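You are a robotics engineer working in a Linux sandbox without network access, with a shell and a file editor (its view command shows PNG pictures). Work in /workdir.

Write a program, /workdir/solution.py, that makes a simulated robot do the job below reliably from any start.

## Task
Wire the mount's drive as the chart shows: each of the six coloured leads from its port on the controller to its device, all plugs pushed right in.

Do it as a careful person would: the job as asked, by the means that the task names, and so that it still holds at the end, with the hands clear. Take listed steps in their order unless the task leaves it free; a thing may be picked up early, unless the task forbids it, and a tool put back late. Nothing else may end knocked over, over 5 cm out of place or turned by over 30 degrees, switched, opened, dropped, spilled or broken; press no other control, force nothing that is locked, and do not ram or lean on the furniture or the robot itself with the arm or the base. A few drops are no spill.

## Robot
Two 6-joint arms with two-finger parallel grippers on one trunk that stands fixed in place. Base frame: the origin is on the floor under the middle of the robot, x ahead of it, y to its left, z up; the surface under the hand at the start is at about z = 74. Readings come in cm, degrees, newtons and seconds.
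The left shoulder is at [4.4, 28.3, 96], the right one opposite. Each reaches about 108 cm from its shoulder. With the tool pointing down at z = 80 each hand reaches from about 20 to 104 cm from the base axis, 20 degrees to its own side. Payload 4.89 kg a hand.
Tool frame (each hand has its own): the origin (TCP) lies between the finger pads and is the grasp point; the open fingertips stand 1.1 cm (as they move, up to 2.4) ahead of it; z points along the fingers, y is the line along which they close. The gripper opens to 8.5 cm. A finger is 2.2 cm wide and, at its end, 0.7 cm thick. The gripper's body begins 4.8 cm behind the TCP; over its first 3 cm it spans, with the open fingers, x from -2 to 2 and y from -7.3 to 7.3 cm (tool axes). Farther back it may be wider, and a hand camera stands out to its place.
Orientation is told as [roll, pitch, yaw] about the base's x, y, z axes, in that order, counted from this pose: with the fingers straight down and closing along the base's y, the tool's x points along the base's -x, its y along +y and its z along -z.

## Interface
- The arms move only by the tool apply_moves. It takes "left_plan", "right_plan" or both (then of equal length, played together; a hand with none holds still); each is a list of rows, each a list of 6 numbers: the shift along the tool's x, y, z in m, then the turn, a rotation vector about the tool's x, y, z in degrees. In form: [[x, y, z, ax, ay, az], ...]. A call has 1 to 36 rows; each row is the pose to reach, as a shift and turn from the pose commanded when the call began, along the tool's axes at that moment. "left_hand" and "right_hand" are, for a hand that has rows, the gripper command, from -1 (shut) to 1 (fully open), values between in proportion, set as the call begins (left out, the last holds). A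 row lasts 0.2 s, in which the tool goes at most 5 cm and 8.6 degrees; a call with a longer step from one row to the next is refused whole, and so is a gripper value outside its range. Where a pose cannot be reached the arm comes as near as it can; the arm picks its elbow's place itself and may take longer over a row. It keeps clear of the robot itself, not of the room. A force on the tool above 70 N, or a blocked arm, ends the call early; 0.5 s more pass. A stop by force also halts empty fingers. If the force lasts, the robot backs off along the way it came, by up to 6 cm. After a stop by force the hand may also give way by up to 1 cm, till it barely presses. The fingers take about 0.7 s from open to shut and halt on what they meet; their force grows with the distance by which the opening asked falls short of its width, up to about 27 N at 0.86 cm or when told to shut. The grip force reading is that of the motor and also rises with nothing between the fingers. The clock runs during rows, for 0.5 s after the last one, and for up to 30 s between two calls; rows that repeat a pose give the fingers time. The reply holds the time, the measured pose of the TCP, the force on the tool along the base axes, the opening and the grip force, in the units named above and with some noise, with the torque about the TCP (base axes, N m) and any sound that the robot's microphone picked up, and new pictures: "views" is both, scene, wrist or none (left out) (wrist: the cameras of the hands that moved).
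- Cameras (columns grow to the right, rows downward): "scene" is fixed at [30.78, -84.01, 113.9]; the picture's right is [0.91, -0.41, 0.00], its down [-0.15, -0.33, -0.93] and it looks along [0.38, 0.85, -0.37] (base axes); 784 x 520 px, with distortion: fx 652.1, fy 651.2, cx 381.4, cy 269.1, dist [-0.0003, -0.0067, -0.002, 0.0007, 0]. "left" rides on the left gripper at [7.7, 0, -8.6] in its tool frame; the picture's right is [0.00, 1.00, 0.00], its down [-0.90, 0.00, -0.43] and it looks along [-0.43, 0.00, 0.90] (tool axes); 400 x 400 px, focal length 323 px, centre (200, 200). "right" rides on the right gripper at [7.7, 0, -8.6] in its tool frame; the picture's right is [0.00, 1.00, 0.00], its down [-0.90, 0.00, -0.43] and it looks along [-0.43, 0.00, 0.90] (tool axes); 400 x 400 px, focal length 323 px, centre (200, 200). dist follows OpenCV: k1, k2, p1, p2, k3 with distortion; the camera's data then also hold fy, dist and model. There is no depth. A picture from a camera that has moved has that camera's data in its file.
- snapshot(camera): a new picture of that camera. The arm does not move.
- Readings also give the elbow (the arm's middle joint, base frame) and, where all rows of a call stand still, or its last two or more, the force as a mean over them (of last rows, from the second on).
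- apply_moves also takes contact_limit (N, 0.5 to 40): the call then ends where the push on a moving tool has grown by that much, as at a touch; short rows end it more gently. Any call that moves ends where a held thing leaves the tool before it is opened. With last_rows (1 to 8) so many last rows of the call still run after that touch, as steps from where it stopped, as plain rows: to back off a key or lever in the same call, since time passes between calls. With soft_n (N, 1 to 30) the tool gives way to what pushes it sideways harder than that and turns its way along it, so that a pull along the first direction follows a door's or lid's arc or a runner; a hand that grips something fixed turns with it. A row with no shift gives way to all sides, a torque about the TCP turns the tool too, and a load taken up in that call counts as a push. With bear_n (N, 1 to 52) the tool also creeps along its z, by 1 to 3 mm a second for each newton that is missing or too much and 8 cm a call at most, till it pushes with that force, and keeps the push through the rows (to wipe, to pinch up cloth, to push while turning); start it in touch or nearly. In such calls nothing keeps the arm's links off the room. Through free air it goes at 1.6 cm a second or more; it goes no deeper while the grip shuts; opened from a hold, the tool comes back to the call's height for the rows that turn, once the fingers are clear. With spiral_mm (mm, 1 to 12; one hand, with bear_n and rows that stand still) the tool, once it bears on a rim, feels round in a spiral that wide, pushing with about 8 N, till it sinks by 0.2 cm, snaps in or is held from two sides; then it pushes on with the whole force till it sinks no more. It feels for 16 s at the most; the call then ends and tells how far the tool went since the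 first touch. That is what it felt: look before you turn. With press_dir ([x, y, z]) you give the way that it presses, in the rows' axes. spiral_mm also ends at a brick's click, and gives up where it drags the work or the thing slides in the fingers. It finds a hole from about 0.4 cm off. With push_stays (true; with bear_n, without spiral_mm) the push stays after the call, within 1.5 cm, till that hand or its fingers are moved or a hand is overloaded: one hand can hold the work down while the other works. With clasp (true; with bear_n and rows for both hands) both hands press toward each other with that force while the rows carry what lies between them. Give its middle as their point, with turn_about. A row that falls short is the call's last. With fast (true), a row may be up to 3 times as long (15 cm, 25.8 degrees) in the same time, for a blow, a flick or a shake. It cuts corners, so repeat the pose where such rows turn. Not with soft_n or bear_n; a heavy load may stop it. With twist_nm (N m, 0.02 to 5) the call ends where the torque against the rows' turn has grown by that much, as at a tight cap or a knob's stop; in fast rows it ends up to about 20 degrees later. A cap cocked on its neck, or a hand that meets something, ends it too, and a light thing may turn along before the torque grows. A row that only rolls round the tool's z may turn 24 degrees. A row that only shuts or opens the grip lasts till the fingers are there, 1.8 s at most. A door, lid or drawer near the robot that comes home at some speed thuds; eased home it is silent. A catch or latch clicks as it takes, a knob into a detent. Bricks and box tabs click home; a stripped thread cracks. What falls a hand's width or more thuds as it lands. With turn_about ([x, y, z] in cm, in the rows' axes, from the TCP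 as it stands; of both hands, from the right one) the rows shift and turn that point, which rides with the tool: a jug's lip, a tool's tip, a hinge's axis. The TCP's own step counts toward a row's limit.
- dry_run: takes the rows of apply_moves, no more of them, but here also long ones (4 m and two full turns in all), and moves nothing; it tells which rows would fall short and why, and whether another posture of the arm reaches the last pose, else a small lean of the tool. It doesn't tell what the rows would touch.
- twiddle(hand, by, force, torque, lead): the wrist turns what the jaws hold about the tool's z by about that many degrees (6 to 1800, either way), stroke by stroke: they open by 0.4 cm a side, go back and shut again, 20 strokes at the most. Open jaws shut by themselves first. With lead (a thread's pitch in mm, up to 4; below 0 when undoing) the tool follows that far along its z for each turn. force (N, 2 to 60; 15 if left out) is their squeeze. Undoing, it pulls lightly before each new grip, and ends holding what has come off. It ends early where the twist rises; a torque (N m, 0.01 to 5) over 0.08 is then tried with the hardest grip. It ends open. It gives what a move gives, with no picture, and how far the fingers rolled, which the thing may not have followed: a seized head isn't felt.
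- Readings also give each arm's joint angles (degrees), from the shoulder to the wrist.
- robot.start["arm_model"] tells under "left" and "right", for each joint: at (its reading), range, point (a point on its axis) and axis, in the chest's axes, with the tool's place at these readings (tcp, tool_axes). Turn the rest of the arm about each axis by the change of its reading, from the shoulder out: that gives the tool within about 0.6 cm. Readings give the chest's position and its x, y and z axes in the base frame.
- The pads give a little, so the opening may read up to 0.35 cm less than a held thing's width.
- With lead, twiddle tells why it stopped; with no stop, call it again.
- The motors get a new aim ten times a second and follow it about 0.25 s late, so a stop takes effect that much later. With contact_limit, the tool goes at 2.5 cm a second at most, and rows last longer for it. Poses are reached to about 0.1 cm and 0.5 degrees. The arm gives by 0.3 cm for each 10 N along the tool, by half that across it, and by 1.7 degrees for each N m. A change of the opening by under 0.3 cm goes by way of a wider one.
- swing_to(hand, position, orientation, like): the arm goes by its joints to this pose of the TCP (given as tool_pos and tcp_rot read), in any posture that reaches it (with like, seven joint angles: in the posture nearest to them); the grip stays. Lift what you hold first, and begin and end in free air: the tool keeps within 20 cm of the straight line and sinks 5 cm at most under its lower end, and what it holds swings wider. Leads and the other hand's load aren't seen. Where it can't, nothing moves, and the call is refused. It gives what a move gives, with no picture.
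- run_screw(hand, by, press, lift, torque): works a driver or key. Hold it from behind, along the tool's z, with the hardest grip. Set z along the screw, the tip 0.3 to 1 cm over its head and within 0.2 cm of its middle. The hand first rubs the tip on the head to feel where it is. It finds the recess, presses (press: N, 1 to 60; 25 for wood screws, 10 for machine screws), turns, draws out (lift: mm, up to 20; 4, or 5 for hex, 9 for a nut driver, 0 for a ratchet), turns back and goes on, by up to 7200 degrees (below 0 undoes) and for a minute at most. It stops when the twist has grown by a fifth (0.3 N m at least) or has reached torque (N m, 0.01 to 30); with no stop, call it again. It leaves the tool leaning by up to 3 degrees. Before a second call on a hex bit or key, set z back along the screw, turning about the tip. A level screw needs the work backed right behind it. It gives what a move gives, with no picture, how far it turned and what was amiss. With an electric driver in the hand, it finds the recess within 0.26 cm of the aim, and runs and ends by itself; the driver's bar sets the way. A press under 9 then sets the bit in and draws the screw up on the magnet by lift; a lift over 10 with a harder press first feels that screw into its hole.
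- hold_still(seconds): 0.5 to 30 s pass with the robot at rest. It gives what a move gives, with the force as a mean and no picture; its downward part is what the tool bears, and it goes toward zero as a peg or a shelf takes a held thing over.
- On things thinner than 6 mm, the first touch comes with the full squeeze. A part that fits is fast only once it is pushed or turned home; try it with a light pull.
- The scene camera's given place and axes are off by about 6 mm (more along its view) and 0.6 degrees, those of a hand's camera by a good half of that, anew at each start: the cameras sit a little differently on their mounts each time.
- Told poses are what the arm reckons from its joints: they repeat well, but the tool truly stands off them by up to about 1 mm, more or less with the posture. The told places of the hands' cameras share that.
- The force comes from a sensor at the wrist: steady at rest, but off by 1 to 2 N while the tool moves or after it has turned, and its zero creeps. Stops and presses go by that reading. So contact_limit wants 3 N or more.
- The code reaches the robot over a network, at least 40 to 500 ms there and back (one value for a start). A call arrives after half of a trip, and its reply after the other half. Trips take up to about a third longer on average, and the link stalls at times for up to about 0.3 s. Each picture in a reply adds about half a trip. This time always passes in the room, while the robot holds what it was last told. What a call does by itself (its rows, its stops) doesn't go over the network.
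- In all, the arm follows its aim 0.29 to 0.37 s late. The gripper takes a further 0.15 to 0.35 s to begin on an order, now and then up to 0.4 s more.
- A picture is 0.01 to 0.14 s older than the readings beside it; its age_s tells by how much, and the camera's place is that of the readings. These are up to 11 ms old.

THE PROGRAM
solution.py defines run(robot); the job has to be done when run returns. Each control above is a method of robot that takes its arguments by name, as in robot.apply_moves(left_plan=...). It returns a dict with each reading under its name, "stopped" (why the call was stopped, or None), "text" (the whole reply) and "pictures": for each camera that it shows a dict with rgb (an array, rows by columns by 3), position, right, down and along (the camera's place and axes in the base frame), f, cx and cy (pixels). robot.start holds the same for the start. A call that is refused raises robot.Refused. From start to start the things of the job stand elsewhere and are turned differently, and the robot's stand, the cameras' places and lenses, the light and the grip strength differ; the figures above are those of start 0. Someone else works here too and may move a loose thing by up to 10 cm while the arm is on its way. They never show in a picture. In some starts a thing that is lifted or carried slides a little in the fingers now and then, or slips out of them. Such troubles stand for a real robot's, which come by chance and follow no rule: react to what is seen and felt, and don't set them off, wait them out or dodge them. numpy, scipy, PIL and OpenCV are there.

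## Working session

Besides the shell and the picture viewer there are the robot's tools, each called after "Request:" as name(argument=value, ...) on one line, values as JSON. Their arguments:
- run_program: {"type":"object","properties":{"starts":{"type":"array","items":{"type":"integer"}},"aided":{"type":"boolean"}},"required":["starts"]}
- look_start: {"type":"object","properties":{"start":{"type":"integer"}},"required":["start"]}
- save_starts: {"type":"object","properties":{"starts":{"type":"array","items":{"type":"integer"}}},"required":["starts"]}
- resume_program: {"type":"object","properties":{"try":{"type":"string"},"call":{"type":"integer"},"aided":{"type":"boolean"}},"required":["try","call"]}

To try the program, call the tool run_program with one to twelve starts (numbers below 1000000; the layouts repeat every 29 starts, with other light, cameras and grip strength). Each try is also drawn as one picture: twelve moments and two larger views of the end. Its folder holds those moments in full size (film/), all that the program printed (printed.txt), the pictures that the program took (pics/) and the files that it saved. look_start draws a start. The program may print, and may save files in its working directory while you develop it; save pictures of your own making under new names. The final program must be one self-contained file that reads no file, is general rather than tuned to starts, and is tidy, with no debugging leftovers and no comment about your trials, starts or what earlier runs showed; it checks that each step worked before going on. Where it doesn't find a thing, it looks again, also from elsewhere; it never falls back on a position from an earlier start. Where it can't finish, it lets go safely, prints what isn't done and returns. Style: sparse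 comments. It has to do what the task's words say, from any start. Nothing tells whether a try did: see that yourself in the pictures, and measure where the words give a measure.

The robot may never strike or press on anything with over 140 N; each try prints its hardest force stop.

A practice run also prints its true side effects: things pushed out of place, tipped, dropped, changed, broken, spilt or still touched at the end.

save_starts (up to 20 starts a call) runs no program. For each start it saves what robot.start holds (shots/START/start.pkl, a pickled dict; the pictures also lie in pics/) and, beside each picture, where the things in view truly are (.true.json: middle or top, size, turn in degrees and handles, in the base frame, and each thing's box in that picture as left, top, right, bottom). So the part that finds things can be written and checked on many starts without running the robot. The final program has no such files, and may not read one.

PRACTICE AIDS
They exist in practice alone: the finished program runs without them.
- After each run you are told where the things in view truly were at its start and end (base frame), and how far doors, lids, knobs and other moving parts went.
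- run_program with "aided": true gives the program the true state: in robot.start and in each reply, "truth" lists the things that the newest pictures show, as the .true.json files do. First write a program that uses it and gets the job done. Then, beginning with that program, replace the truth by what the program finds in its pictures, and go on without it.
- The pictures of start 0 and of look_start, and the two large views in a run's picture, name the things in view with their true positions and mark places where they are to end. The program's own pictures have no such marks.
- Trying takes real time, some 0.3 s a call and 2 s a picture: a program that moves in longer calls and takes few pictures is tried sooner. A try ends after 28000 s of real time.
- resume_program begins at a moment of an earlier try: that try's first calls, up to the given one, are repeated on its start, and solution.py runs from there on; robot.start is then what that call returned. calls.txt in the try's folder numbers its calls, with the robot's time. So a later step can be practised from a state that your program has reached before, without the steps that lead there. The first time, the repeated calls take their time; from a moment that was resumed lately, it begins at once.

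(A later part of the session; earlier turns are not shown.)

Request:
run_program(starts=[1005,2030,3457,4821,5999,70012,81234,99991,123456,345678,567890,912345])

```text
start 1005: the program ran to its end; ended at 2142 s after 604 calls; force stops 0; side effects: none; picture: runs/025_start1005/film.png
truly, at the start (base frame, cm): red lead middle [62.3, 1.4, 74.3]; red plug middle [71.8, 8.4, 74.7], turned -65.0 degrees; red plug middle [72.2, 5.8, 74.7], turned -48.0 degrees; yellow lead middle [73.1, 28.0, 74.3]; yellow plug middle [85.0, 27.7, 74.7], turned -107.0 degrees; yellow plug middle [83.1, 21.6, 74.7], turned -107.0 degrees; blue lead middle [68.4, -19.1, 74.3]; blue plug middle [77.9, -12.0, 74.7], turned -69.0 degrees; blue plug middle [80.2, -18.0, 74.7], turned -70.0 degrees; green lead middle [73.0, -3.0, 74.3]; green plug middle [84.0, 1.5, 74.7], turned -84.0 degrees; green plug middle [84.9, -4.9, 74.7], turned -83.0 degrees; white lead middle [64.1, -44.0, 74.3]; white plug middle [73.5, -37.0, 74.7], turned -69.0 degrees; white plug middle [75.8, -42.9, 74.7], turned -69.0 degrees; purple lead middle [70.9, -21.8, 74.4]
truly, at the end (base frame, cm): red lead middle [78.6, 9.5, 75.9]; red plug middle [88.1, 21.5, 77.4], turned -90.0 degrees; red plug middle [88.1, -2.5, 77.4], turned -90.0 degrees; yellow lead middle [77.7, 3.5, 75.8]; yellow plug middle [88.2, 13.0, 77.4], turned -90.0 degrees; yellow plug middle [88.2, -5.8, 77.3], turned -90.0 degrees; blue lead middle [77.3, -2.0, 76.0]; blue plug middle [88.3, -9.2, 77.4], turned 90.0 degrees; blue plug middle [88.2, 5.5, 77.4], turned 90.0 degrees; green lead middle [77.3, -20.1, 75.6]; green plug middle [88.3, -12.7, 77.4], turned -90.0 degrees; green plug middle [88.3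, -27.5, 77.4], turned -90.0 degrees; white lead middle [77.7, -25.8, 75.8]; white plug middle [88.1, -16.1, 77.4], turned -90.0 degrees; white plug middle [88.1, -34.9, 77.4], turned -90.0 degrees; purple lead middle [78.6, -31.1, 76.1]
Something landed with a thud.
Trying anew: the green plug did not lie free.
12 of 12 plugs are right in.

start 2030: the program ran to its end; ended at 1522 s after 530 calls; force stops 0; side effects: none; picture: runs/025_start2030/film.png
truly, at the start (base frame, cm): red lead middle [54.8, 16.8, 74.3]; red plug middle [66.2, 14.3, 74.7], turned -118.0 degrees; red plug middle [63.2, 8.7, 74.7], turned -118.0 degrees; yellow lead middle [62.4, 20.3, 74.3]; yellow plug middle [71.7, 22.5, 74.7], turned -66.0 degrees; yellow plug middle [74.3, 16.7, 74.7], turned -66.0 degrees; blue lead middle [63.0, -11.8, 74.4]; blue plug middle [74.1, -6.8, 74.7], turned -79.0 degrees; blue plug middle [74.5, -13.1, 74.7], turned -82.0 degrees; green lead middle [62.3, 2.8, 74.3]; green plug middle [74.1, 4.6, 74.7], turned -97.0 degrees; green plug middle [73.4, -1.7, 74.7], turned -97.0 degrees; white lead middle [53.5, -40.9, 74.3]; white plug middle [61.2, -32.1, 74.7], turned -57.0 degrees; white plug middle [64.7, -37.4, 74.7], turned -57.0 degrees; purple lead middle [58.1, -17.9, 74.4]
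truly, at the end (base frame, cm): red lead middle [68.5, 14.5, 75.9]; red plug middle [78.1, 26.5, 77.4], turned -90.0 degrees; red plug middle [78.1, 2.5, 77.4], turned -90.0 degrees; yellow lead middle [68.3, 10.5, 75.8]; yellow plug middle [78.2, 18.0, 77.4], turned -90.0 degrees; yellow plug middle [78.3, -0.9, 77.4], turned -90.0 degrees; blue lead middle [67.3, 3.2, 75.6]; blue plug middle [78.3, 10.5, 77.4], turned -90.0 degrees; blue plug middle [78.2, -4.3, 77.4], turned -90.0 degrees; green lead middle [67.3, -15.2, 75.6]; green plug middle [78.3, -7.7, 77.4], turned -90.0 degrees; green plug middle [78.3, -22.5, 77.4], turned -90.0 degrees; white lead middle [67.7, -20.4, 75.7]; white plug middle [78.1, -11.1, 77.4], turned -90.0 degrees; white plug middle [78.0, -30.0, 77.3], turned -90.0 degrees; purple lead middle [68.7, -26.5, 76.3]
12 of 12 plugs are right in.

start 3457: the program ran to its end; ended at 1573 s after 546 calls; force stops 0; side effects: none; picture: runs/025_start3457/film.png
truly, at the start (base frame, cm): red lead middle [55.6, 9.1, 74.3]; red plug middle [66.8, 12.5, 74.7], turned -89.0 degrees; red plug middle [66.9, 6.1, 74.7], turned -89.0 degrees; yellow lead middle [61.9, 16.4, 74.3]; yellow plug middle [71.2, 22.5, 74.7], turned -62.0 degrees; yellow plug middle [74.2, 16.9, 74.7], turned -62.0 degrees; blue lead middle [59.2, -18.7, 74.3]; blue plug middle [70.6, -15.4, 74.7], turned -90.0 degrees; blue plug middle [70.6, -21.8, 74.7], turned -90.0 degrees; green lead middle [62.1, -8.2, 74.3]; green plug middle [72.3, -2.0, 74.7], turned -74.0 degrees; green plug middle [74.0, -8.2, 74.7], turned -74.0 degrees; white lead middle [58.4, -39.2, 74.3]; white plug middle [70.0, -37.5, 74.7], turned -97.0 degrees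; white plug middle [69.2, -43.9, 74.7], turned -97.0 degrees; purple lead middle [57.4, -26.7, 74.3]
truly, at the end (base frame, cm): red lead middle [68.6, 9.5, 75.7]; red plug middle [78.1, 21.5, 77.4], turned -90.0 degrees; red plug middle [78.1, -2.5, 77.4], turned -90.0 degrees; yellow lead middle [67.8, 4.4, 75.8]; yellow plug middle [78.2, 13.0, 77.4], turned -90.0 degrees; yellow plug middle [78.3, -5.8, 77.4], turned -90.0 degrees; blue lead middle [67.4, -1.8, 75.5]; blue plug middle [78.2, 5.5, 77.4], turned -90.0 degrees; blue plug middle [78.3, -9.2, 77.4], turned -90.0 degrees; green lead middle [67.3, -20.1, 75.6]; green plug middle [78.3, -12.7, 77.4], turned -90.0 degrees; green plug middle [78.3, -27.5, 77.4], turned -90.0 degrees; white lead middle [67.7, -25.4, 75.8]; white plug middle [78.1, -16.1, 77.4], turned -90.0 degrees; white plug middle [78.1, -34.9, 77.4], turned -90.0 degrees; purple lead middle [68.6, -31.4, 75.7]
Trying anew: the blue plug did not lie free.
12 of 12 plugs are right in.

start 4821: the program ran to its end; ended at 1783 s after 541 calls; force stops 0; side effects: none; picture: runs/025_start4821/film.png
truly, at the start (base frame, cm): red lead middle [63.2, 8.2, 74.3]; red plug middle [74.7, 10.6, 74.7], turned -94.0 degrees; red plug middle [74.2, 4.2, 74.7], turned -94.0 degrees; yellow lead middle [55.5, 17.5, 74.3]; yellow plug middle [65.9, 23.2, 74.7], turned -77.0 degrees; yellow plug middle [67.4, 17.0, 74.7], turned -77.0 degrees; blue lead middle [68.1, -19.9, 74.3]; blue plug middle [77.8, -13.1, 74.7], turned -70.0 degrees; blue plug middle [80.0, -19.1, 74.7], turned -70.0 degrees; green lead middle [65.5, -10.1, 74.3]; green plug middle [73.6, -1.2, 74.7], turned -58.0 degrees; green plug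 middle [77.0, -6.7, 74.7], turned -58.0 degrees; white lead middle [54.3, -41.2, 74.3]; white plug middle [64.9, -36.2, 74.7], turned -80.0 degrees; white plug middle [66.0, -42.5, 74.7], turned -80.0 degrees; purple lead middle [66.0, -31.2, 74.3]
truly, at the end (base frame, cm): red lead middle [73.5, 9.6, 75.7]; red plug middle [83.1, 21.5, 77.4], turned -90.0 degrees; red plug middle [83.1, -2.4, 77.4], turned -92.0 degrees; yellow lead middle [72.7, 3.5, 75.8]; yellow plug middle [83.2, 13.0, 77.4], turned -90.0 degrees; yellow plug middle [83.2, -5.8, 77.3], turned -90.0 degrees; blue lead middle [72.3, -1.8, 75.6]; blue plug middle [83.2, 5.5, 77.4], turned -90.0 degrees; blue plug middle [83.2, -9.3, 77.4], turned -89.0 degrees; green lead middle [72.4, -20.1, 75.5]; green plug middle [83.3, -12.7, 77.4], turned -90.0 degrees; green plug middle [83.3, -27.5, 77.4], turned -90.0 degrees; white lead middle [72.7, -25.4, 75.8]; white plug middle [83.1, -16.0, 77.4], turned -90.0 degrees; white plug middle [83.1, -35.0, 77.4], turned -90.0 degrees; purple lead middle [73.6, -31.3, 75.7]
Trying anew: the green plug did not lie free.
12 of 12 plugs are right in.

start 5999: the program ran to its end; ended at 1543 s after 540 calls; force stops 0; side effects: none; picture: runs/025_start5999/film.png
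truly, at the start (base frame, cm): red lead middle [58.9, 12.2, 74.3]; red plug middle [70.0, 15.8, 74.7], turned -88.0 degrees; red plug middle [70.3, 9.4, 74.7], turned -88.0 degrees; yellow lead middle [54.9, 31.7, 74.3]; yellow plug middle [66.6, 29.3, 74.7], turned -117.0 degrees; yellow plug middle [63.6, 23.6, 74.7], turned -117.0 degrees; blue lead middle [55.1, -14.8, 74.3]; blue plug middle [66.4, -9.7, 74.7], turned -73.0 degrees; blue plug middle [66.3, -16.2, 74.7], turned -80.0 degrees; green lead middle [56.6, -5.0, 74.3]; green plug middle [66.0, 2.4, 74.7], turned -67.0 degrees; green plug middle [68.5, -3.5, 74.7], turned -67.0 degrees; white lead middle [63.4, -36.8, 74.3]; white plug middle [75.1, -35.9, 74.7], turned -101.0 degrees; white plug middle [73.9, -42.1, 74.7], turned -101.0 degrees; purple lead middle [60.7, -23.9, 74.3]
truly, at the end (base frame, cm): red lead middle [68.6, 14.5, 75.7]; red plug middle [78.1, 2.5, 77.4], turned -90.0 degrees; yellow lead middle [67.7, 8.5, 75.8]; yellow plug middle [78.3, -0.9, 77.4], turned -90.0 degrees; blue lead middle [67.3, 3.1, 75.6]; blue plug middle [78.2, 10.5, 77.4], turned -90.0 degrees; blue plug middle [78.3, -4.2, 77.4], turned -90.0 degrees; green lead middle [67.4, -15.1, 75.5]; green plug middle [78.3, -7.7, 77.4], turned -90.0 degrees; white lead middle [67.7, -20.4, 75.9]; white plug middle [78.1, -11.1, 77.4], turned -90.0 degrees; white plug middle [78.1, -29.9, 77.4], turned -90.0 degrees; purple lead middle [68.6, -26.5, 75.8]; purple plug middle [78.3, -14.5, 77.4], turned -89.0 degrees; purple plug middle [78.3, -38.5, 77.4], turned -90.0 degrees
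Trying anew: the green plug did not lie free.
12 of 12 plugs are right in.

start 70012: the program ran to its end; ended at 1643 s after 544 calls; force stops 0; side effects: none; picture: runs/025_start70012/film.png
truly, at the start (base frame, cm): red lead middle [55.6, 9.1, 74.3]; red plug middle [66.8, 12.5, 74.7], turned -89.0 degrees; red plug middle [66.9, 6.1, 74.7], turned -89.0 degrees; yellow lead middle [61.9, 16.4, 74.3]; yellow plug middle [71.2, 22.5, 74.7], turned -62.0 degrees; yellow plug middle [74.2, 16.9, 74.7], turned -62.0 degrees; blue lead middle [59.2, -18.7, 74.3]; blue plug middle [70.6, -15.4, 74.7], turned -90.0 degrees; blue plug middle [70.6, -21.8, 74.7], turned -90.0 degrees; green lead middle [62.1, -8.2, 74.3]; green plug middle [72.3, -2.0, 74.7], turned -74.0 degrees; green plug middle [74.0, -8.2, 74.7], turned -74.0 degrees; white lead middle [58.4, -39.2, 74.3]; white plug middle [70.0, -37.5, 74.7], turned -97.0 degrees; white plug middle [69.2, -43.9, 74.7], turned -97.0 degrees; purple lead middle [57.4, -26.7, 74.3]
truly, at the end (base frame, cm): red lead middle [68.5, 9.6, 75.7]; red plug middle [78.1, 21.5, 77.4], turned -90.0 degrees; red plug middle [78.1, -2.4, 77.4], turned -92.0 degrees; yellow lead middle [67.8, 4.3, 75.8]; yellow plug middle [78.2, 13.0, 77.4], turned -90.0 degrees; yellow plug middle [78.3, -5.8, 77.4], turned -90.0 degrees; blue lead middle [67.3, -1.8, 75.6]; blue plug middle [78.2, 5.5, 77.4], turned -90.0 degrees; blue plug middle [78.2, -9.3, 77.4], turned -89.0 degrees; green lead middle [67.4, -20.1, 75.5]; green plug middle [78.3, -12.7, 77.4], turned -90.0 degrees; green plug middle [78.3, -27.5, 77.4], turned -90.0 degrees; white lead middle [67.7, -25.4, 75.8]; white plug middle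 [78.1, -16.1, 77.4], turned -90.0 degrees; white plug middle [78.1, -35.0, 77.4], turned -90.0 degrees; purple lead middle [68.6, -31.4, 75.8]
Trying anew: the green plug did not lie free.
12 of 12 plugs are right in.

start 81234: the program ran to its end; ended at 1595 s after 522 calls; force stops 0; side effects: none; picture: runs/025_start81234/film.png
truly, at the start (base frame, cm): red lead middle [65.6, 9.9, 74.4]; red plug middle [76.8, 13.1, 74.7], turned -91.0 degrees; red plug middle [76.8, 6.7, 74.7], turned -91.0 degrees; yellow lead middle [58.1, 15.9, 74.3]; yellow plug middle [69.6, 18.9, 74.7], turned -91.0 degrees; yellow plug middle [69.5, 12.5, 74.7], turned -91.0 degrees; blue lead middle [65.5, -15.6, 74.8]; blue plug middle [75.2, -9.2, 74.7], turned -69.0 degrees; blue plug middle [77.4, -15.2, 74.7], turned -69.0 degrees; green lead middle [64.8, 0.0, 74.3]; green plug middle [76.6, 1.9, 74.7], turned -96.0 degrees; green plug middle [75.9, -4.4, 74.7], turned -96.0 degrees; white lead middle [62.3, -38.8, 74.3]; white plug middle [73.0, -33.8, 74.7], turned -81.0 degrees; white plug middle [74.0, -40.1, 74.7], turned -81.0 degrees; purple lead middle [57.2, -15.6, 74.3]
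truly, at the end (base frame, cm): red lead middle [73.5, 14.4, 76.0]; red plug middle [83.1, 2.5, 77.4], turned -90.0 degrees; yellow lead middle [72.7, 8.5, 75.7]; yellow plug middle [83.3, -0.9, 77.4], turned -90.0 degrees; blue lead middle [72.3, 3.5, 75.9]; blue plug middle [83.2, 10.5, 77.4], turned -90.0 degrees; blue plug middle [83.2, -4.3, 77.4], turned -89.0 degrees; green lead middle [72.3, -15.0, 75.7]; green plug middle [83.3, -7.7, 77.4], turned -90.0 degrees; green plug middle [83.3, -22.5, 77.4], turned -90.0 degrees; white lead middle [72.7, -20.5, 75.9]; white plug middle [83.1, -11.1, 77.4], turned -90.0 degrees; white plug middle [83.1, -30.0, 77.4], turned -90.0 degrees; purple lead middle [73.6, -26.5, 75.7]; purple plug middle [83.3, -14.5, 77.4], turned -90.0 degrees; purple plug middle [83.3, -38.5, 77.4], turned -90.0 degrees
12 of 12 plugs are right in.

start 99991: the program ran to its end; ended at 1720 s after 578 calls; force stops 0; side effects: none; picture: runs/025_start99991/film.png
truly, at the start (base frame, cm): red lead middle [69.2, 14.2, 74.3]; red plug middle [80.5, 17.2, 74.7], turned -91.0 degrees; red plug middle [80.5, 10.8, 74.7], turned -91.0 degrees; yellow lead middle [64.1, 28.2, 74.3]; yellow plug middle [75.8, 30.2, 74.7], turned -96.0 degrees; yellow plug middle [75.2, 23.9, 74.7], turned -96.0 degrees; blue lead middle [69.0, -18.9, 74.5]; blue plug middle [76.9, -10.1, 74.7], turned -60.0 degrees; blue plug middle [80.4, -15.4, 74.7], turned -57.0 degrees; green lead middle [70.9, -2.8, 74.3]; green plug middle [82.3, 1.0, 74.7], turned -87.0 degrees; green plug middle [82.6, -5.4, 74.7], turned -87.0 degrees; white lead middle [68.4, -45.2, 74.3]; white plug middle [75.6, -36.0, 74.7], turned -54.0 degrees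; white plug middle [79.4, -41.1, 74.7], turned -54.0 degrees; purple lead middle [70.1, -21.2, 74.5]
truly, at the end (base frame, cm): red lead middle [78.5, 14.6, 75.8]; red plug middle [88.1, 26.5, 77.4], turned -90.0 degrees; red plug middle [88.1, 2.6, 77.4], turned -92.0 degrees; yellow lead middle [77.7, 8.5, 75.9]; yellow plug middle [88.3, 18.0, 77.4], turned -90.0 degrees; yellow plug middle [88.3, -0.9, 77.4], turned -90.0 degrees; blue lead middle [77.4, 3.3, 75.5]; blue plug middle [88.3, 10.5, 77.4], turned -90.0 degrees; blue plug middle [88.2, -4.3, 77.4], turned -89.0 degrees; green lead middle [77.3, -15.1, 75.7]; green plug middle [88.3, -7.7, 77.4], turned -91.0 degrees; green plug middle [88.3, -22.5, 77.4], turned -90.0 degrees; white lead middle [77.7, -20.5, 75.8]; white plug middle [88.0, -11.1, 77.4], turned -90.0 degrees; white plug middle [88.1, -30.0, 77.4], turned -90.0 degrees; purple lead middle [78.6, -26.2, 75.9]
Trying anew: the fingers got no proper hold.
Trying anew: the blue plug did not lie free.
12 of 12 plugs are right in.

start 123456: the program ran to its end; ended at 1724 s after 542 calls; force stops 0; side effects: none; picture: runs/025_start123456/film.png
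truly, at the start (base frame, cm): red lead middle [63.2, 3.9, 74.4]; red plug middle [74.8, 6.8, 74.7], turned -92.0 degrees; red plug middle [74.1, -1.3, 74.7], turned -100.0 degrees; yellow lead middle [68.0, 31.1, 74.3]; yellow plug middle [79.4, 27.6, 74.7], turned -123.0 degrees; yellow plug middle [76.0, 22.2, 74.7], turned -123.0 degrees; blue lead middle [73.1, -14.7, 74.3]; blue plug middle [83.1, -8.2, 74.7], turned -73.0 degrees; blue plug middle [85.0, -14.3, 74.7], turned -73.0 degrees; green lead middle [71.3, -1.9, 74.3]; green plug middle [81.3, 4.0, 74.7], turned -83.0 degrees; green plug middle [83.7, -2.4, 74.7], turned -76.0 degrees; white lead middle [73.0, -32.8, 74.3]; white plug middle [84.6, -34.1, 74.7], turned -112.0 degrees; white plug middle [82.2, -40.0, 74.7], turned -112.0 degrees; purple lead middle [64.5, -26.4, 74.4]
truly, at the end (base frame, cm): red lead middle [78.5, 14.5, 75.9]; red plug middle [88.1, 26.5, 77.4], turned -90.0 degrees; red plug middle [88.1, 2.5, 77.4], turned -90.0 degrees; yellow lead middle [77.7, 8.6, 75.7]; yellow plug middle [88.2, 18.0, 77.4], turned -90.0 degrees; yellow plug middle [88.2, -0.9, 77.4], turned -90.0 degrees; blue lead middle [77.3, 3.2, 75.6]; blue plug middle [88.2, 10.5, 77.4], turned -90.0 degrees; blue plug middle [88.3, -4.3, 77.4], turned -90.0 degrees; green lead middle [77.3, -15.1, 75.5]; green plug middle [88.3, -7.7, 77.4], turned -90.0 degrees; green plug middle [88.3, -22.5, 77.4], turned -90.0 degrees; white lead middle [77.7, -20.4, 75.7]; white plug middle [88.0, -11.1, 77.3], turned -90.0 degrees; white plug middle [88.1, -30.0, 77.4], turned -90.0 degrees; purple lead middle [78.5, -26.4, 75.8]
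Trying anew: the green plug did not lie free.
12 of 12 plugs are right in.

start 345678: the program ran to its end; ended at 1502 s after 536 calls; force stops 0; side effects: none; picture: runs/025_start345678/film.png
truly, at the start (base frame, cm): red lead middle [68.7, 2.2, 74.3]; red plug middle [78.3, 9.0, 74.7], turned -71.0 degrees; red plug middle [80.4, 2.9, 74.7], turned -71.0 degrees; yellow lead middle [72.6, 13.5, 74.3]; yellow plug middle [81.9, 20.8, 74.7], turned -67.0 degrees; yellow plug middle [84.4, 14.9, 74.7], turned -67.0 degrees; blue lead middle [69.8, -17.7, 74.3]; blue plug middle [81.7, -16.5, 74.7], turned -100.0 degrees; blue plug middle [80.6, -22.8, 74.7], turned -100.0 degrees; green lead middle [71.2, -5.7, 74.3]; green plug middle [82.8, -3.1, 74.7], turned -93.0 degrees; green plug middle [82.5, -9.5, 74.7], turned -93.0 degrees; white lead middle [66.5, -35.6, 74.4]; white plug middle [77.2, -37.8, 74.7], turned -120.0 degrees; white plug middle [76.2, -42.9, 74.7], turned -115.0 degrees; purple lead middle [71.1, -29.2, 74.4]
truly, at the end (base frame, cm): red lead middle [78.5, 9.5, 75.9]; red plug middle [88.1, 21.5, 77.4], turned -90.0 degrees; red plug middle [88.1, -2.4, 77.4], turned -91.0 degrees; yellow lead middle [77.7, 3.6, 75.7]; yellow plug middle [88.2, 13.0, 77.4], turned -90.0 degrees; yellow plug middle [88.3, -5.8, 77.4], turned -90.0 degrees; blue lead middle [77.3, -1.8, 75.6]; blue plug middle [88.2, 5.5, 77.4], turned -90.0 degrees; blue plug middle [88.2, -9.3, 77.4], turned -89.0 degrees; green lead middle [77.4, -20.1, 75.5]; green plug middle [88.3, -12.7, 77.4], turned -90.0 degrees; green plug middle [88.3, -27.5, 77.4], turned -90.0 degrees; white lead middle [77.7, -25.4, 75.9]; white plug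 middle [88.1, -16.1, 77.4], turned -90.0 degrees; white plug middle [88.1, -34.9, 77.4], turned -90.0 degrees; purple lead middle [78.6, -31.4, 75.8]
Trying anew: the green plug did not lie free.
12 of 12 plugs are right in.

start 567890: the program ran to its end; ended at 1538 s after 521 calls; force stops 0; side effects: none; picture: runs/025_start567890/film.png
truly, at the start (base frame, cm): red lead middle [56.5, 12.7, 74.3]; red plug middle [66.9, 18.1, 74.7], turned -79.0 degrees; red plug middle [68.2, 11.8, 74.7], turned -79.0 degrees; yellow lead middle [57.6, 29.9, 74.3]; yellow plug middle [69.4, 28.5, 74.7], turned -112.0 degrees; yellow plug middle [67.0, 22.6, 74.7], turned -112.0 degrees; blue lead middle [58.9, -10.6, 74.3]; blue plug middle [70.6, -8.4, 74.7], turned -95.0 degrees; blue plug middle [70.1, -14.8, 74.7], turned -95.0 degrees; green lead middle [56.6, 3.4, 74.3]; green plug middle [68.6, 2.7, 74.7], turned -109.0 degrees; green plug middle [66.5, -3.4, 74.7], turned -109.0 degrees; white lead middle [51.5, -27.8, 74.3]; white plug middle [62.7, -31.2, 74.7], turned -123.0 degrees; white plug middle [59.3, -36.6, 74.7], turned -122.0 degrees; purple lead middle [62.6, -31.0, 74.3]
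truly, at the end (base frame, cm): red lead middle [68.5, 14.5, 76.0]; red plug middle [78.1, 26.5, 77.4], turned -90.0 degrees; red plug middle [78.1, 2.5, 77.4], turned -90.0 degrees; yellow lead middle [67.8, 8.6, 75.6]; yellow plug middle [78.3, 18.0, 77.4], turned -90.0 degrees; yellow plug middle [78.2, -0.9, 77.4], turned -89.0 degrees; blue lead middle [67.3, 3.1, 75.7]; blue plug middle [78.3, 10.5, 77.4], turned -90.0 degrees; blue plug middle [78.3, -4.3, 77.4], turned -90.0 degrees; green lead middle [67.3, -15.0, 75.7]; green plug middle [78.3, -7.7, 77.4], turned -90.0 degrees; green plug middle [78.3, -22.5, 77.4], turned -90.0 degrees; white lead middle [67.7, -20.5, 75.6]; white plug middle [78.1, -11.1, 77.4], turned -90.0 degrees; white plug middle [78.1, -30.0, 77.4], turned -90.0 degrees; purple lead middle [68.5, -26.5, 76.0]
12 of 12 plugs are right in.

start 912345: the program ran to its end; ended at 1581 s after 518 calls; force stops 0; side effects: none; picture: runs/025_start912345/film.png
truly, at the start (base frame, cm): red lead middle [65.6, 9.9, 74.4]; red plug middle [76.8, 13.1, 74.7], turned -91.0 degrees; red plug middle [76.8, 6.7, 74.7], turned -91.0 degrees; yellow lead middle [58.1, 16.0, 74.3]; yellow plug middle [69.6, 18.9, 74.7], turned -91.0 degrees; yellow plug middle [69.5, 12.5, 74.7], turned -91.0 degrees; blue lead middle [65.5, -15.5, 74.8]; blue plug middle [75.2, -9.2, 74.7], turned -69.0 degrees; blue plug middle [77.4, -15.2, 74.7], turned -69.0 degrees; green lead middle [64.8, 0.0, 74.3]; green plug middle [76.6, 2.0, 74.7], turned -96.0 degrees; green plug middle [75.9, -4.4, 74.7], turned -96.0 degrees; white lead middle [62.4, -38.8, 74.3]; white plug middle [73.0, -33.8, 74.7], turned -81.0 degrees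; white plug middle [74.0, -40.1, 74.7], turned -81.0 degrees; purple lead middle [57.2, -15.6, 74.3]
truly, at the end (base frame, cm): red lead middle [73.5, 14.5, 76.0]; red plug middle [83.1, 2.5, 77.4], turned -90.0 degrees; yellow lead middle [72.7, 8.6, 75.8]; yellow plug middle [83.2, -0.8, 77.4], turned -90.0 degrees; blue lead middle [72.3, 3.6, 75.9]; blue plug middle [83.2, 10.5, 77.4], turned -90.0 degrees; blue plug middle [83.2, -4.2, 77.4], turned -91.0 degrees; green lead middle [72.3, -15.0, 75.7]; green plug middle [83.3, -7.7, 77.4], turned -90.0 degrees; white lead middle [72.7, -20.4, 75.9]; white plug middle [83.1, -11.1, 77.4], turned -90.0 degrees; white plug middle [83.1, -30.0, 77.4], turned -90.0 degrees; purple lead middle [73.6, -26.4, 75.6]; purple plug middle [83.3, -14.5, 77.4], turned -90.0 degrees; purple plug middle [83.3, -38.5, 77.4], turned -90.0 degrees
12 of 12 plugs are right in.
```

```bash
cd /workdir && md5sum solution.py dev/final_a.py && wc -l solution.py && ls runs | tail -15 && ls runs/025_start1005 runs/025_start1005/film && cat runs/025_start1005/printed.txt | tail -30
```

```text
1ee2945fc0bb77f466f258ebb0d9961f  solution.py
1ee2945fc0bb77f466f258ebb0d9961f  dev/final_a.py
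1225 solution.py
024_start200
024_start201
024_start202
025_start1005
025_start123456
025_start2030
025_start345678
025_start3457
025_start4821
025_start567890
025_start5999
025_start70012
025_start81234
025_start912345
025_start99991
runs/025_start1005:
calls.txt
film
film.png
pics
printed.txt
solution.py

runs/025_start1005/film:
00_0s.png
01_50s.png
02_99s.png
03_165s.png
04_283s.png
05_491s.png
06_769s.png
07_997s.png
08_1227s.png
09_1434s.png
10_1798s.png
11_2142s.png
Something landed with a thud.
Trying anew: the green plug did not lie free.
12 of 12 plugs are right in.
```

```bash
cd /workdir && sed -n 1,330p solution.py
```

```text
"""Wires the mount drive: six leads, each from its port on the controller to its device.

Lengths are in cm, angles in degrees. The rail's frame has its origin on the table under the
middle of the controller's front, x into the sockets and y to the left. A plug's frame has its
origin in the middle of its body, x toward its tip and y across its width.
"""
import itertools
from collections import Counter, namedtuple
from contextlib import suppress
from functools import cached_property, lru_cache

import cv2
import numpy as np
from scipy import ndimage
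from scipy.optimize import least_squares
from scipy.spatial import KDTree
from scipy.spatial.transform import Rotation

HANDS = ("left", "right")
SIDE = {"left": 1, "right": -1}
TABLE = 74.0

# The chart. sockets: y of the port and of the device on the rail; tip: length of the plug's metal;
# rim: the socket rim's radius, or its half width and half height.
Lead = namedtuple("Lead", "sockets tip rim names")
LEADS = {
    "red": Lead((8.5, 32.5), 1.0, (0.36,), ("POWER", "BATTERY")),
    "yellow": Lead((5.1, 24.0), 1.3, (0.69, 0.49), ("ALT", "ALT MOTOR")),
    "blue": Lead((1.7, 16.5), 1.3, (0.69, 0.49), ("AZ", "AZ MOTOR")),
    "green": Lead((-1.7, -16.5), 1.4, (0.27,), ("FOCUS", "FOCUS MOTOR")),
    "white": Lead((-5.1, -24.0), 0.9, (0.72, 0.32), ("PAD", "PAD")),
    "purple": Lead((-8.5, -32.5), 1.4, (0.27,), ("CAM", "CAM")),
}
COLOURS = list(LEADS)
SOCKETS = {y: colour for colour, lead in LEADS.items() for y in lead.sockets}
SOCKET_Z = 3.4
BOARD_Z = 1.4
BOXES = ((32.5, 7.4), (24, 4.9), (16.5, 4.9), (0, 21.2), (-16.5, 4.5), (-24, 5.4), (-32.5, 6.0))
BODY = np.array([1.4, 0.8, 0.7])
ROUNDING = 0.24
SLEEVE_END = 2.4
CABLE_LENGTH = 38

# log(R/G) and log(B/G) of each lead, counted from those of the table's wood.
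TINTS = np.array([(0.85, 0.17), (0.0, -0.9), (-0.58, 0.85), (-0.66, -0.18), (-0.18, 0.18), (0.33, 1.15)])

DOWN = np.diag([-1.0, 1.0, -1.0])
UP = np.array([0.0, 0.0, 1.0])


class Trouble(Exception):
    """A step did not work."""


# ---------------------------------------------------------------- geometry

def euler(roll=0.0, pitch=0.0, yaw=0.0):
    return Rotation.from_euler("xyz", [roll, pitch, yaw], degrees=True).as_matrix()


def turn(vector):
    return cv2.Rodrigues(np.radians(np.asarray(vector, float)))[0]


def turn_vector(matrix):
    return Rotation.from_matrix(matrix).as_rotvec(degrees=True)


def norm(v):
    return np.linalg.norm(v, axis=-1)


def unit(v):
    return v / np.maximum(norm(v), 1e-9)[..., None]


def heading(v):
    return np.degrees(np.arctan2(v[1], v[0]))


def corners(xs, ys, zs):
    return np.array(list(itertools.product(xs, ys, zs)), float)


class Pose:
    def __init__(self, p, R=np.eye(3)):
        self.p, self.R = np.array(p, float), np.array(R, float)

    def __matmul__(self, other):
        return Pose(self.out(other.p), self.R @ other.R)

    def inverse(self):
        return Pose(-self.p @ self.R, self.R.T)

    def out(self, points):
        return np.asarray(points, float) @ self.R.T + self.p

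    def into(self, points):
        return (np.asarray(points, float) - self.p) @ self.R

    def shifted(self, by):
        return Pose(self.p + by, self.R)

    def rolled(self, by):
        return Pose(self.p, self.R @ euler(by))


CAMERA_LEAN = 25.47
NOMINAL_MOUNT = Pose([7.7, 0, -8.6], euler(0, -CAMERA_LEAN, 0) @ euler(0, 0, 90))


def fingertip(opening):
    """How far the fingertips stand ahead of the TCP; they swing on a 5.75 cm link."""
    return np.sqrt(5.75 ** 2 - (opening / 2 - 0.55) ** 2) - 3.3


def finger_parts(opening):
    """The corners of the convex parts of both fingers: pad, back and linkage (tool frame)."""
    y, z = opening / 2, fingertip(opening)
    parts = (corners((-1.1, 1.1), (y, y + 0.8), (z - 3.8, z)),
             corners((-0.8, 0.8), (y + 0.1, y + 1.5), (z - 3.8, z - 0.3)),
             np.vstack([corners((-2, 2), (y + 0.1, y + 3.3), (z - 3.8,)), corners((-2, 2), (0.7, 7.0), (-8,))]))
    return [part * [1, side, 1] for part in parts for side in (1, -1)]


@lru_cache
def gripper_points(opening):
    """Points spread over the fingers, the gripper's body and its camera (tool frame)."""
    parts = finger_parts(opening) + [corners((-4, 10), (-4, 4), (-6.5, -14))]
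    return np.vstack([np.linspace(a, b, 6) for part in parts for a, b in itertools.combinations(part, 2)])


def reach_left(hand, tool):
    """How much farther than to this pose the arm could stretch."""
    x, y, z = tool.out([0, 0, -24.2]) - [6, 42 * SIDE[hand], 96]
    return 91.5 - np.sqrt(max(x ** 2 + y ** 2 - 13.4 ** 2, 0) + z ** 2)


def wrist_turn(hand, tool):
    """The angle of the arm's last joint at a pose that points down."""
    arm = tool.out([0, 0, -24.2])[:2] - [6, 42 * SIDE[hand]]
    return heading(-tool.R[:, 0]) - heading(arm) - SIDE[hand] * np.degrees(13.4 / norm(arm))


def aim(target, distance, tilt, yaw=0.0, roll=0.0):
    """The tool pose whose camera looks at target, tilt away from straight down."""
    R = euler(0, CAMERA_LEAN - tilt, yaw) @ DOWN @ NOMINAL_MOUNT.R @ euler(0, 0, roll)
    return Pose(target - distance * R[:, 2], R) @ NOMINAL_MOUNT.inverse()


# ---------------------------------------------------------------- pictures

class View:
    """One picture of a hand camera."""

    def __init__(self, reading, hand, mount):
        picture = reading["pictures"][hand]
        axes = Rotation.from_matrix(np.array([picture[k] for k in ("right", "down", "along")]).T)
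        self.tool = Pose(reading[hand + "_tool_pos"], axes.as_matrix() @ NOMINAL_MOUNT.R.T)
        self.hand, self.mount = hand, mount
        self.camera = self.tool @ mount
        self.opening = reading[hand + "_opening"]
        self.rgb = np.ascontiguousarray(picture["rgb"], np.uint8)
        self.shape = self.rgb.shape[:2]
        self.f = picture["f"]
        self.middle = np.array([picture["cx"], picture["cy"]]) - 0.5

    def project(self, points, camera=None):
        q = (camera or self.camera).into(points)
        return q[..., :2] / np.maximum(q[..., 2:], 0.5) * self.f + self.middle

    def rays(self, pixels):
        q = (pixels - self.middle) / self.f
        return np.concatenate([q, np.ones_like(q[..., :1])], -1)

    def sample(self, image, points, outside=0.0):
        q = self.project(points).astype(np.float32)
        return cv2.remap(image, q, None, cv2.INTER_LINEAR, borderValue=(outside,) * 4)

    def before(self, rail):
        """The free pixels that have the table or the board behind them, not the boxes."""
        normal = np.cross(*self.camera.into(rail.out([[0, y, BOARD_Z + 0.2] for y in (-1, 1)])))
        v, u = np.ogrid[:self.shape[0], :self.shape[1]]
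        return self.clear & ((u - self.middle[0]) * normal[0] + (v - self.middle[1]) * normal[1] < -self.f * normal[2])

    def shows(self, colour, points):
        """How much of a lead's colour shows at each point; nan where the point is out of sight."""
        points = np.reshape(points, (1, -1, 3))
        return self.sample(np.where(self.clear, self.colours[colour] / np.float32(255), np.nan), points, np.nan)[0]

    @cached_property
    def clear(self):
        """The pixels that the gripper leaves free."""
        mask = np.ones(self.shape, np.uint8)
        for part in finger_parts(self.opening):
            outline = cv2.convexHull((self.project(part, self.mount) * 8).astype(np.int32))
            cv2.fillConvexPoly(mask, outline, 0, shift=3)
        mask[int(0.94 * len(mask)):] = 0
        return mask > 0

    def logs(self):
        """Log colours, counted from those of the wood."""
        logs = np.log(cv2.GaussianBlur(self.rgb.astype(np.float32), (0, 0), 0.8) + 8)
        r, b = logs[..., 0] - logs[..., 1], logs[..., 2] - logs[..., 1]
        wood = self.clear & (abs(r - 0.2) < 0.17) & (abs(b + 0.38) < 0.2) & (logs[..., 1] > 3.9)
        if wood.sum() < 500:
            wood = self.clear
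        return logs - np.float32([np.median(r[wood]), 0, np.median(b[wood])]) - np.median(logs[wood, 1])

    @cached_property
    def colours(self):
        """For each lead, how much of each pixel is of its colour (0 to 255), and under "any",
        whether the pixel's tint differs from the wood's at all."""
        logs = self.logs()
        tint = logs[..., ::2] - logs[..., 1:2]
        share = tint @ np.float32(TINTS.T / norm(TINTS) ** 2)
        aside = abs(tint @ np.float32(unit(TINTS)[:, ::-1] * [1, -1]).T)
        slack = share * np.float32(0.3 * norm(TINTS)) + 0.08
        masks = np.clip(share, 0, 1) * np.clip((slack - aside) / 0.08, 0, 1)
        white = COLOURS.index("white")
        masks[..., white] = 0
        tinted = cv2.dilate(masks.max(-1), np.ones((3, 3)))
        # White differs little from wood and from the grey boxes in tint, so it must also be
        # narrow and brighter than what lies round it.
        size = int(np.clip(2.8 * self.f / (self.camera.p[2] - TABLE - 1), 25, 75))
        bright = cv2.morphologyEx(logs[..., 1:].mean(-1), cv2.MORPH_TOPHAT, np.ones((size, size)))
        masks[..., white] = (np.clip(-tint[..., 0] / 0.24 + tint[..., 1] / 1.2, 0, 1)
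                             * np.clip((0.74 - tinted) / 0.22, 0, 1)
                             * np.clip(bright / 0.35, 0, 1) * np.clip((logs[..., 2] + 0.2) / 0.3, 0, 1))
        masks = np.dstack([(masks - 0.25) / 0.5, (norm(tint) - 0.15) / 0.2])
        return dict(zip(COLOURS + ["any"], cv2.split(np.uint8(255 * np.clip(masks, 0, 1)))))


# ---------------------------------------------------------------- camera mounts

def peak(values, k):
    """Where a parabola through the samples round index k has its top."""
    a, b, c = values[k - 1:k + 2]
    return k + np.clip((a - c) / (2 * (a - 2 * b + c) - 1e-9), -1, 1)


def pad_edges(views):
    """Points on the pads' outline (tool frame), where they show, the edges' normals there, and
    the camera's place that follows from them."""
    view = views[0]
    y, z = view.opening / 2 + 0.01, fingertip(view.opening)
    edges = [([-1.07, y, z - d], [0, 0, 1], [-1, 0, 0]) for d in np.linspace(0.6, 3.2, 14)]
    edges += [([d, y, z], [1, 0, 0], [0, 0, 1]) for d in np.linspace(-0.6, 0.6, 8)]
    edges += [([0.945, y + d, z - 0.14], [0, 1, 0], [1, 0, 1]) for d in np.linspace(0.15, 0.5, 6)]
    points, along, outward = np.concatenate([edges, np.array(edges) * [1, -1, 1]]).transpose(1, 0, 2)
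    image = np.mean([v.rgb[..., 0] for v in views], 0)

    def shown(p, where=points):
        return view.project(where, Pose(p, NOMINAL_MOUNT.R))

    place = NOMINAL_MOUNT.p
    for reach in (26, 8, 3):
        pixels = shown(place)
        normals = unit((shown(place, points + 0.01 * along) - pixels)[:, ::-1] * [1, -1])
        normals *= np.sign((normals * (shown(place, points + 0.01 * outward) - pixels)).sum(1))[:, None]
        steps = np.arange(-reach - 3, reach + 3.1, 0.25)
        lines = pixels[:, None] + steps[:, None] * normals[:, None]
        profiles = ndimage.map_coordinates(image, [lines[..., 1], lines[..., 0]], order=1, mode="nearest")
        slopes = ndimage.gaussian_filter1d(profiles, 4, order=1)
        offsets = np.array([steps[0] + 0.25 * peak(s, 12 + s[12:-12].argmax()) for s in slopes])
        found = pixels + normals * offsets[:, None]
        place = least_squares(lambda p: ((shown(p) - found) * normals).sum(1), place,
                              loss="soft_l1", f_scale=0.3).x
    return points, found, normals, place


def feature_matches(views):
    """Matched features over all pairs of views: the views' indices and the rays in each."""
    features = []
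    for view in views:
        grey = (255 * (cv2.cvtColor(view.rgb, cv2.COLOR_RGB2GRAY) / 255) ** 0.6).astype(np.uint8)
        free = cv2.erode(view.clear.astype(np.uint8), np.ones((31, 31)))
        keys, looks = cv2.SIFT_create(600, 3, 0.02, 10, 1.6, True).detectAndCompute(grey, free)
        if len(keys) < 10:
            raise Trouble("too little to see for calibrating a camera")
        small = np.array([k.size < 14 for k in keys])
        features.append((view.rays(np.array([k.pt for k in keys])[small]), unit(np.sqrt(looks[small]))))
    matches = []
    for i, j in itertools.combinations(range(len(views)), 2):
        likeness = features[i][1] @ features[j][1].T
        a, b = np.arange(len(likeness)), likeness.argmax(1)
        good = (likeness.argmax(0)[b] == a) & (likeness[a, b] > 0.94)
        matches.append((np.full(good.sum(), i), np.full(good.sum(), j),
                        features[i][0][a[good]], features[j][0][b[good]]))
    return [np.concatenate(part) for part in zip(*matches)]


def fit_mount(views):
    """The camera's true pose on the hand: the pads give its place, the room its turn."""
    points, found, normals, place = pad_edges(views)
    first, second, rays_a, rays_b = feature_matches(views)

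    def mount(x):
        return Pose(x[:3], NOMINAL_MOUNT.R @ turn(x[3:]))

    def pad_errors(x):
        return ((views[0].project(points, mount(x)) - found) * normals).sum(1)

    def match_errors(x):
        cameras = [v.tool @ mount(x) for v in views]
        p, R = np.array([c.p for c in cameras]), np.array([c.R for c in cameras])
        a, b = np.einsum("nij,nj->ni", R[first], rays_a), np.einsum("nij,nj->ni", R[second], rays_b)
        na, nb = np.cross(p[second] - p[first], a), np.cross(p[second] - p[first], b)
        return views[0].f * (na * b).sum(1) / (np.hypot(norm(na), norm(nb)) + 1e-9)

    x = np.r_[place, 0, 0, 0]
    for gate, scale in ((8, 2), (3, 0.7), (1.5, 0.4)):
        keep = abs(match_errors(x)) < gate
        x = least_squares(lambda x: np.r_[match_errors(x)[keep], np.tile(pad_errors(x), 6)], x,
                          loss="cauchy", f_scale=scale).x
    if keep.sum() < 150 or np.median(abs(pad_errors(x))) > 1:
        raise Trouble(f"the {views[0].hand} camera could not be calibrated")
    return mount(x)


# ---------------------------------------------------------------- the rail and its sockets

def grid(xs, ys, zs):
    return np.stack(np.meshgrid(xs, ys, zs, indexing="ij"), -1).squeeze()


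def find_rail(views):
    """The rail's rough pose, from the row of dark boxes on the light board, and the match's quality."""
    step = 0.25
    xs, ys = np.arange(55, 110, step), np.arange(-70, 60, step)
```

View /workdir/runs/025_start1005/film.png

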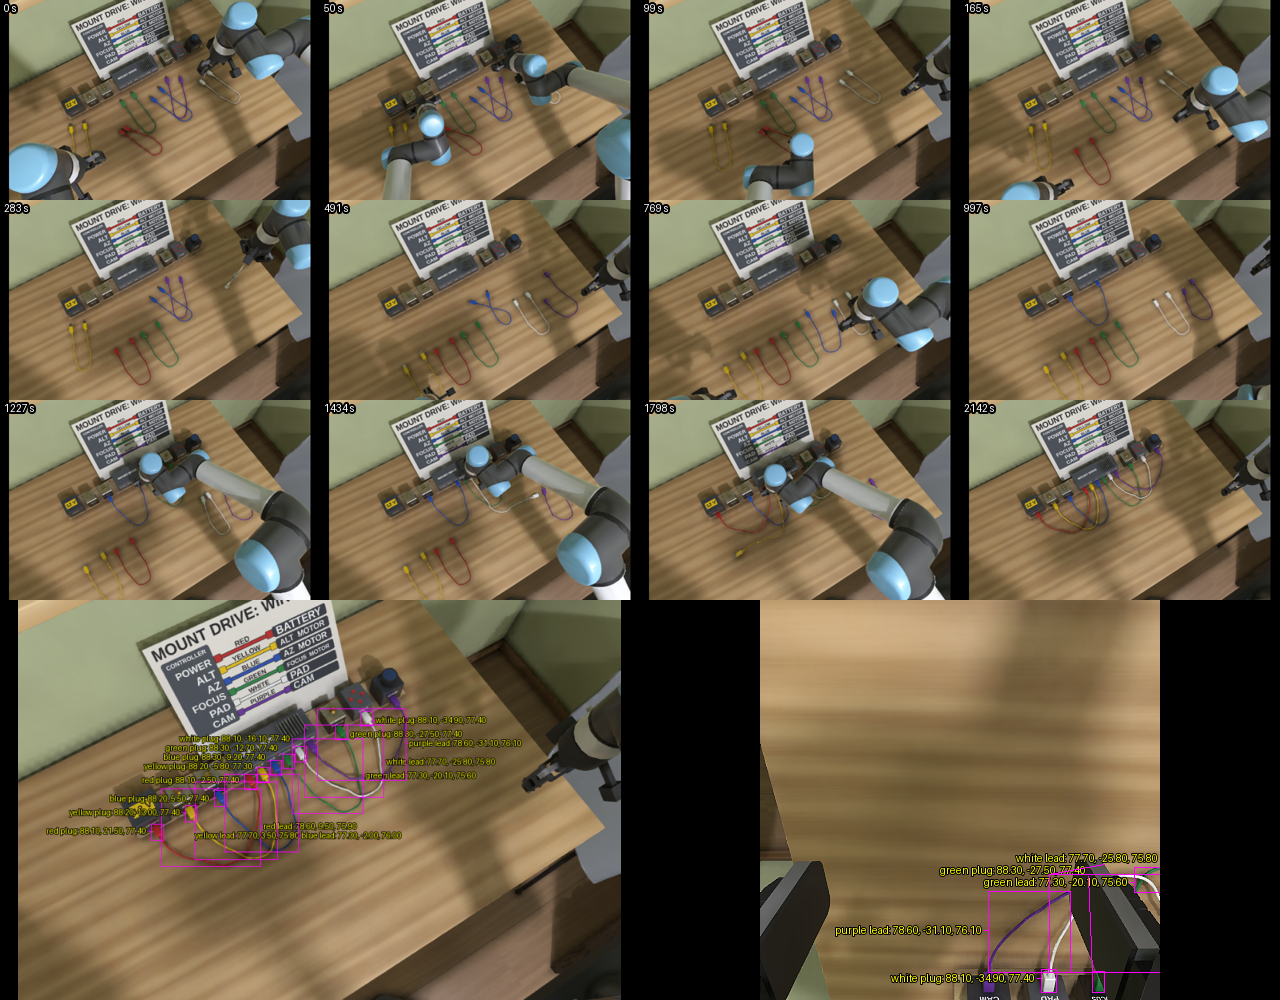

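```bash
cd /workdir && for d in runs/025_*; do echo "== $d"; cat $d/printed.txt; cmp $d/solution.py solution.py; tail -1 $d/calls.txt | cut -c1-100; done; ls runs/025_start1005/pics | tail -30; head -5 runs/025_start1005/calls.txt | cut -c1-300; grep -n -i thud runs/025_start1005/calls.txt | cut -c1-300
```

```text
== runs/025_start1005
Something landed with a thud.
Trying anew: the green plug did not lie free.
12 of 12 plugs are right in.
604 2141.7 s apply_moves
== runs/025_start123456
Trying anew: the green plug did not lie free.
12 of 12 plugs are right in.
542 1723.3 s apply_moves
== runs/025_start2030
12 of 12 plugs are right in.
530 1522.0 s apply_moves
== runs/025_start345678
Trying anew: the green plug did not lie free.
12 of 12 plugs are right in.
536 1502.1 s apply_moves
== runs/025_start3457
Trying anew: the blue plug did not lie free.
12 of 12 plugs are right in.
546 1572.6 s apply_moves
== runs/025_start4821
Trying anew: the green plug did not lie free.
12 of 12 plugs are right in.
541 1783.1 s apply_moves
== runs/025_start567890
12 of 12 plugs are right in.
521 1538.1 s apply_moves
== runs/025_start5999
Trying anew: the green plug did not lie free.
12 of 12 plugs are right in.
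540 1542.7 s apply_moves
== runs/025_start70012
Trying anew: the green plug did not lie free.
12 of 12 plugs are right in.
544 1643.1 s apply_moves
== runs/025_start81234
12 of 12 plugs are right in.
522 1595.2 s apply_moves
== runs/025_start912345
12 of 12 plugs are right in.
518 1581.2 s apply_moves
== runs/025_start99991
Trying anew: the fingers got no proper hold.
Trying anew: the blue plug did not lie free.
12 of 12 plugs are right in.
578 1720.2 s apply_moves
645_right.json
645_right.png
649_right.json
649_right.png
662_right.json
662_right.png
663_left.json
663_left.png
663_right.json
663_right.png
664_left.json
664_left.png
664_right.json
664_right.png
665_left.json
665_left.png
665_right.json
665_right.png
666_left.json
666_left.png
666_right.json
666_right.png
667_left.json
667_left.png
667_right.json
667_right.png
668_left.json
668_left.png
668_right.json
668_right.png
1 2.5 s apply_moves
2 5.4 s apply_moves
3 8.2 s apply_moves
4 12.4 s apply_moves
5 15.2 s apply_moves
```

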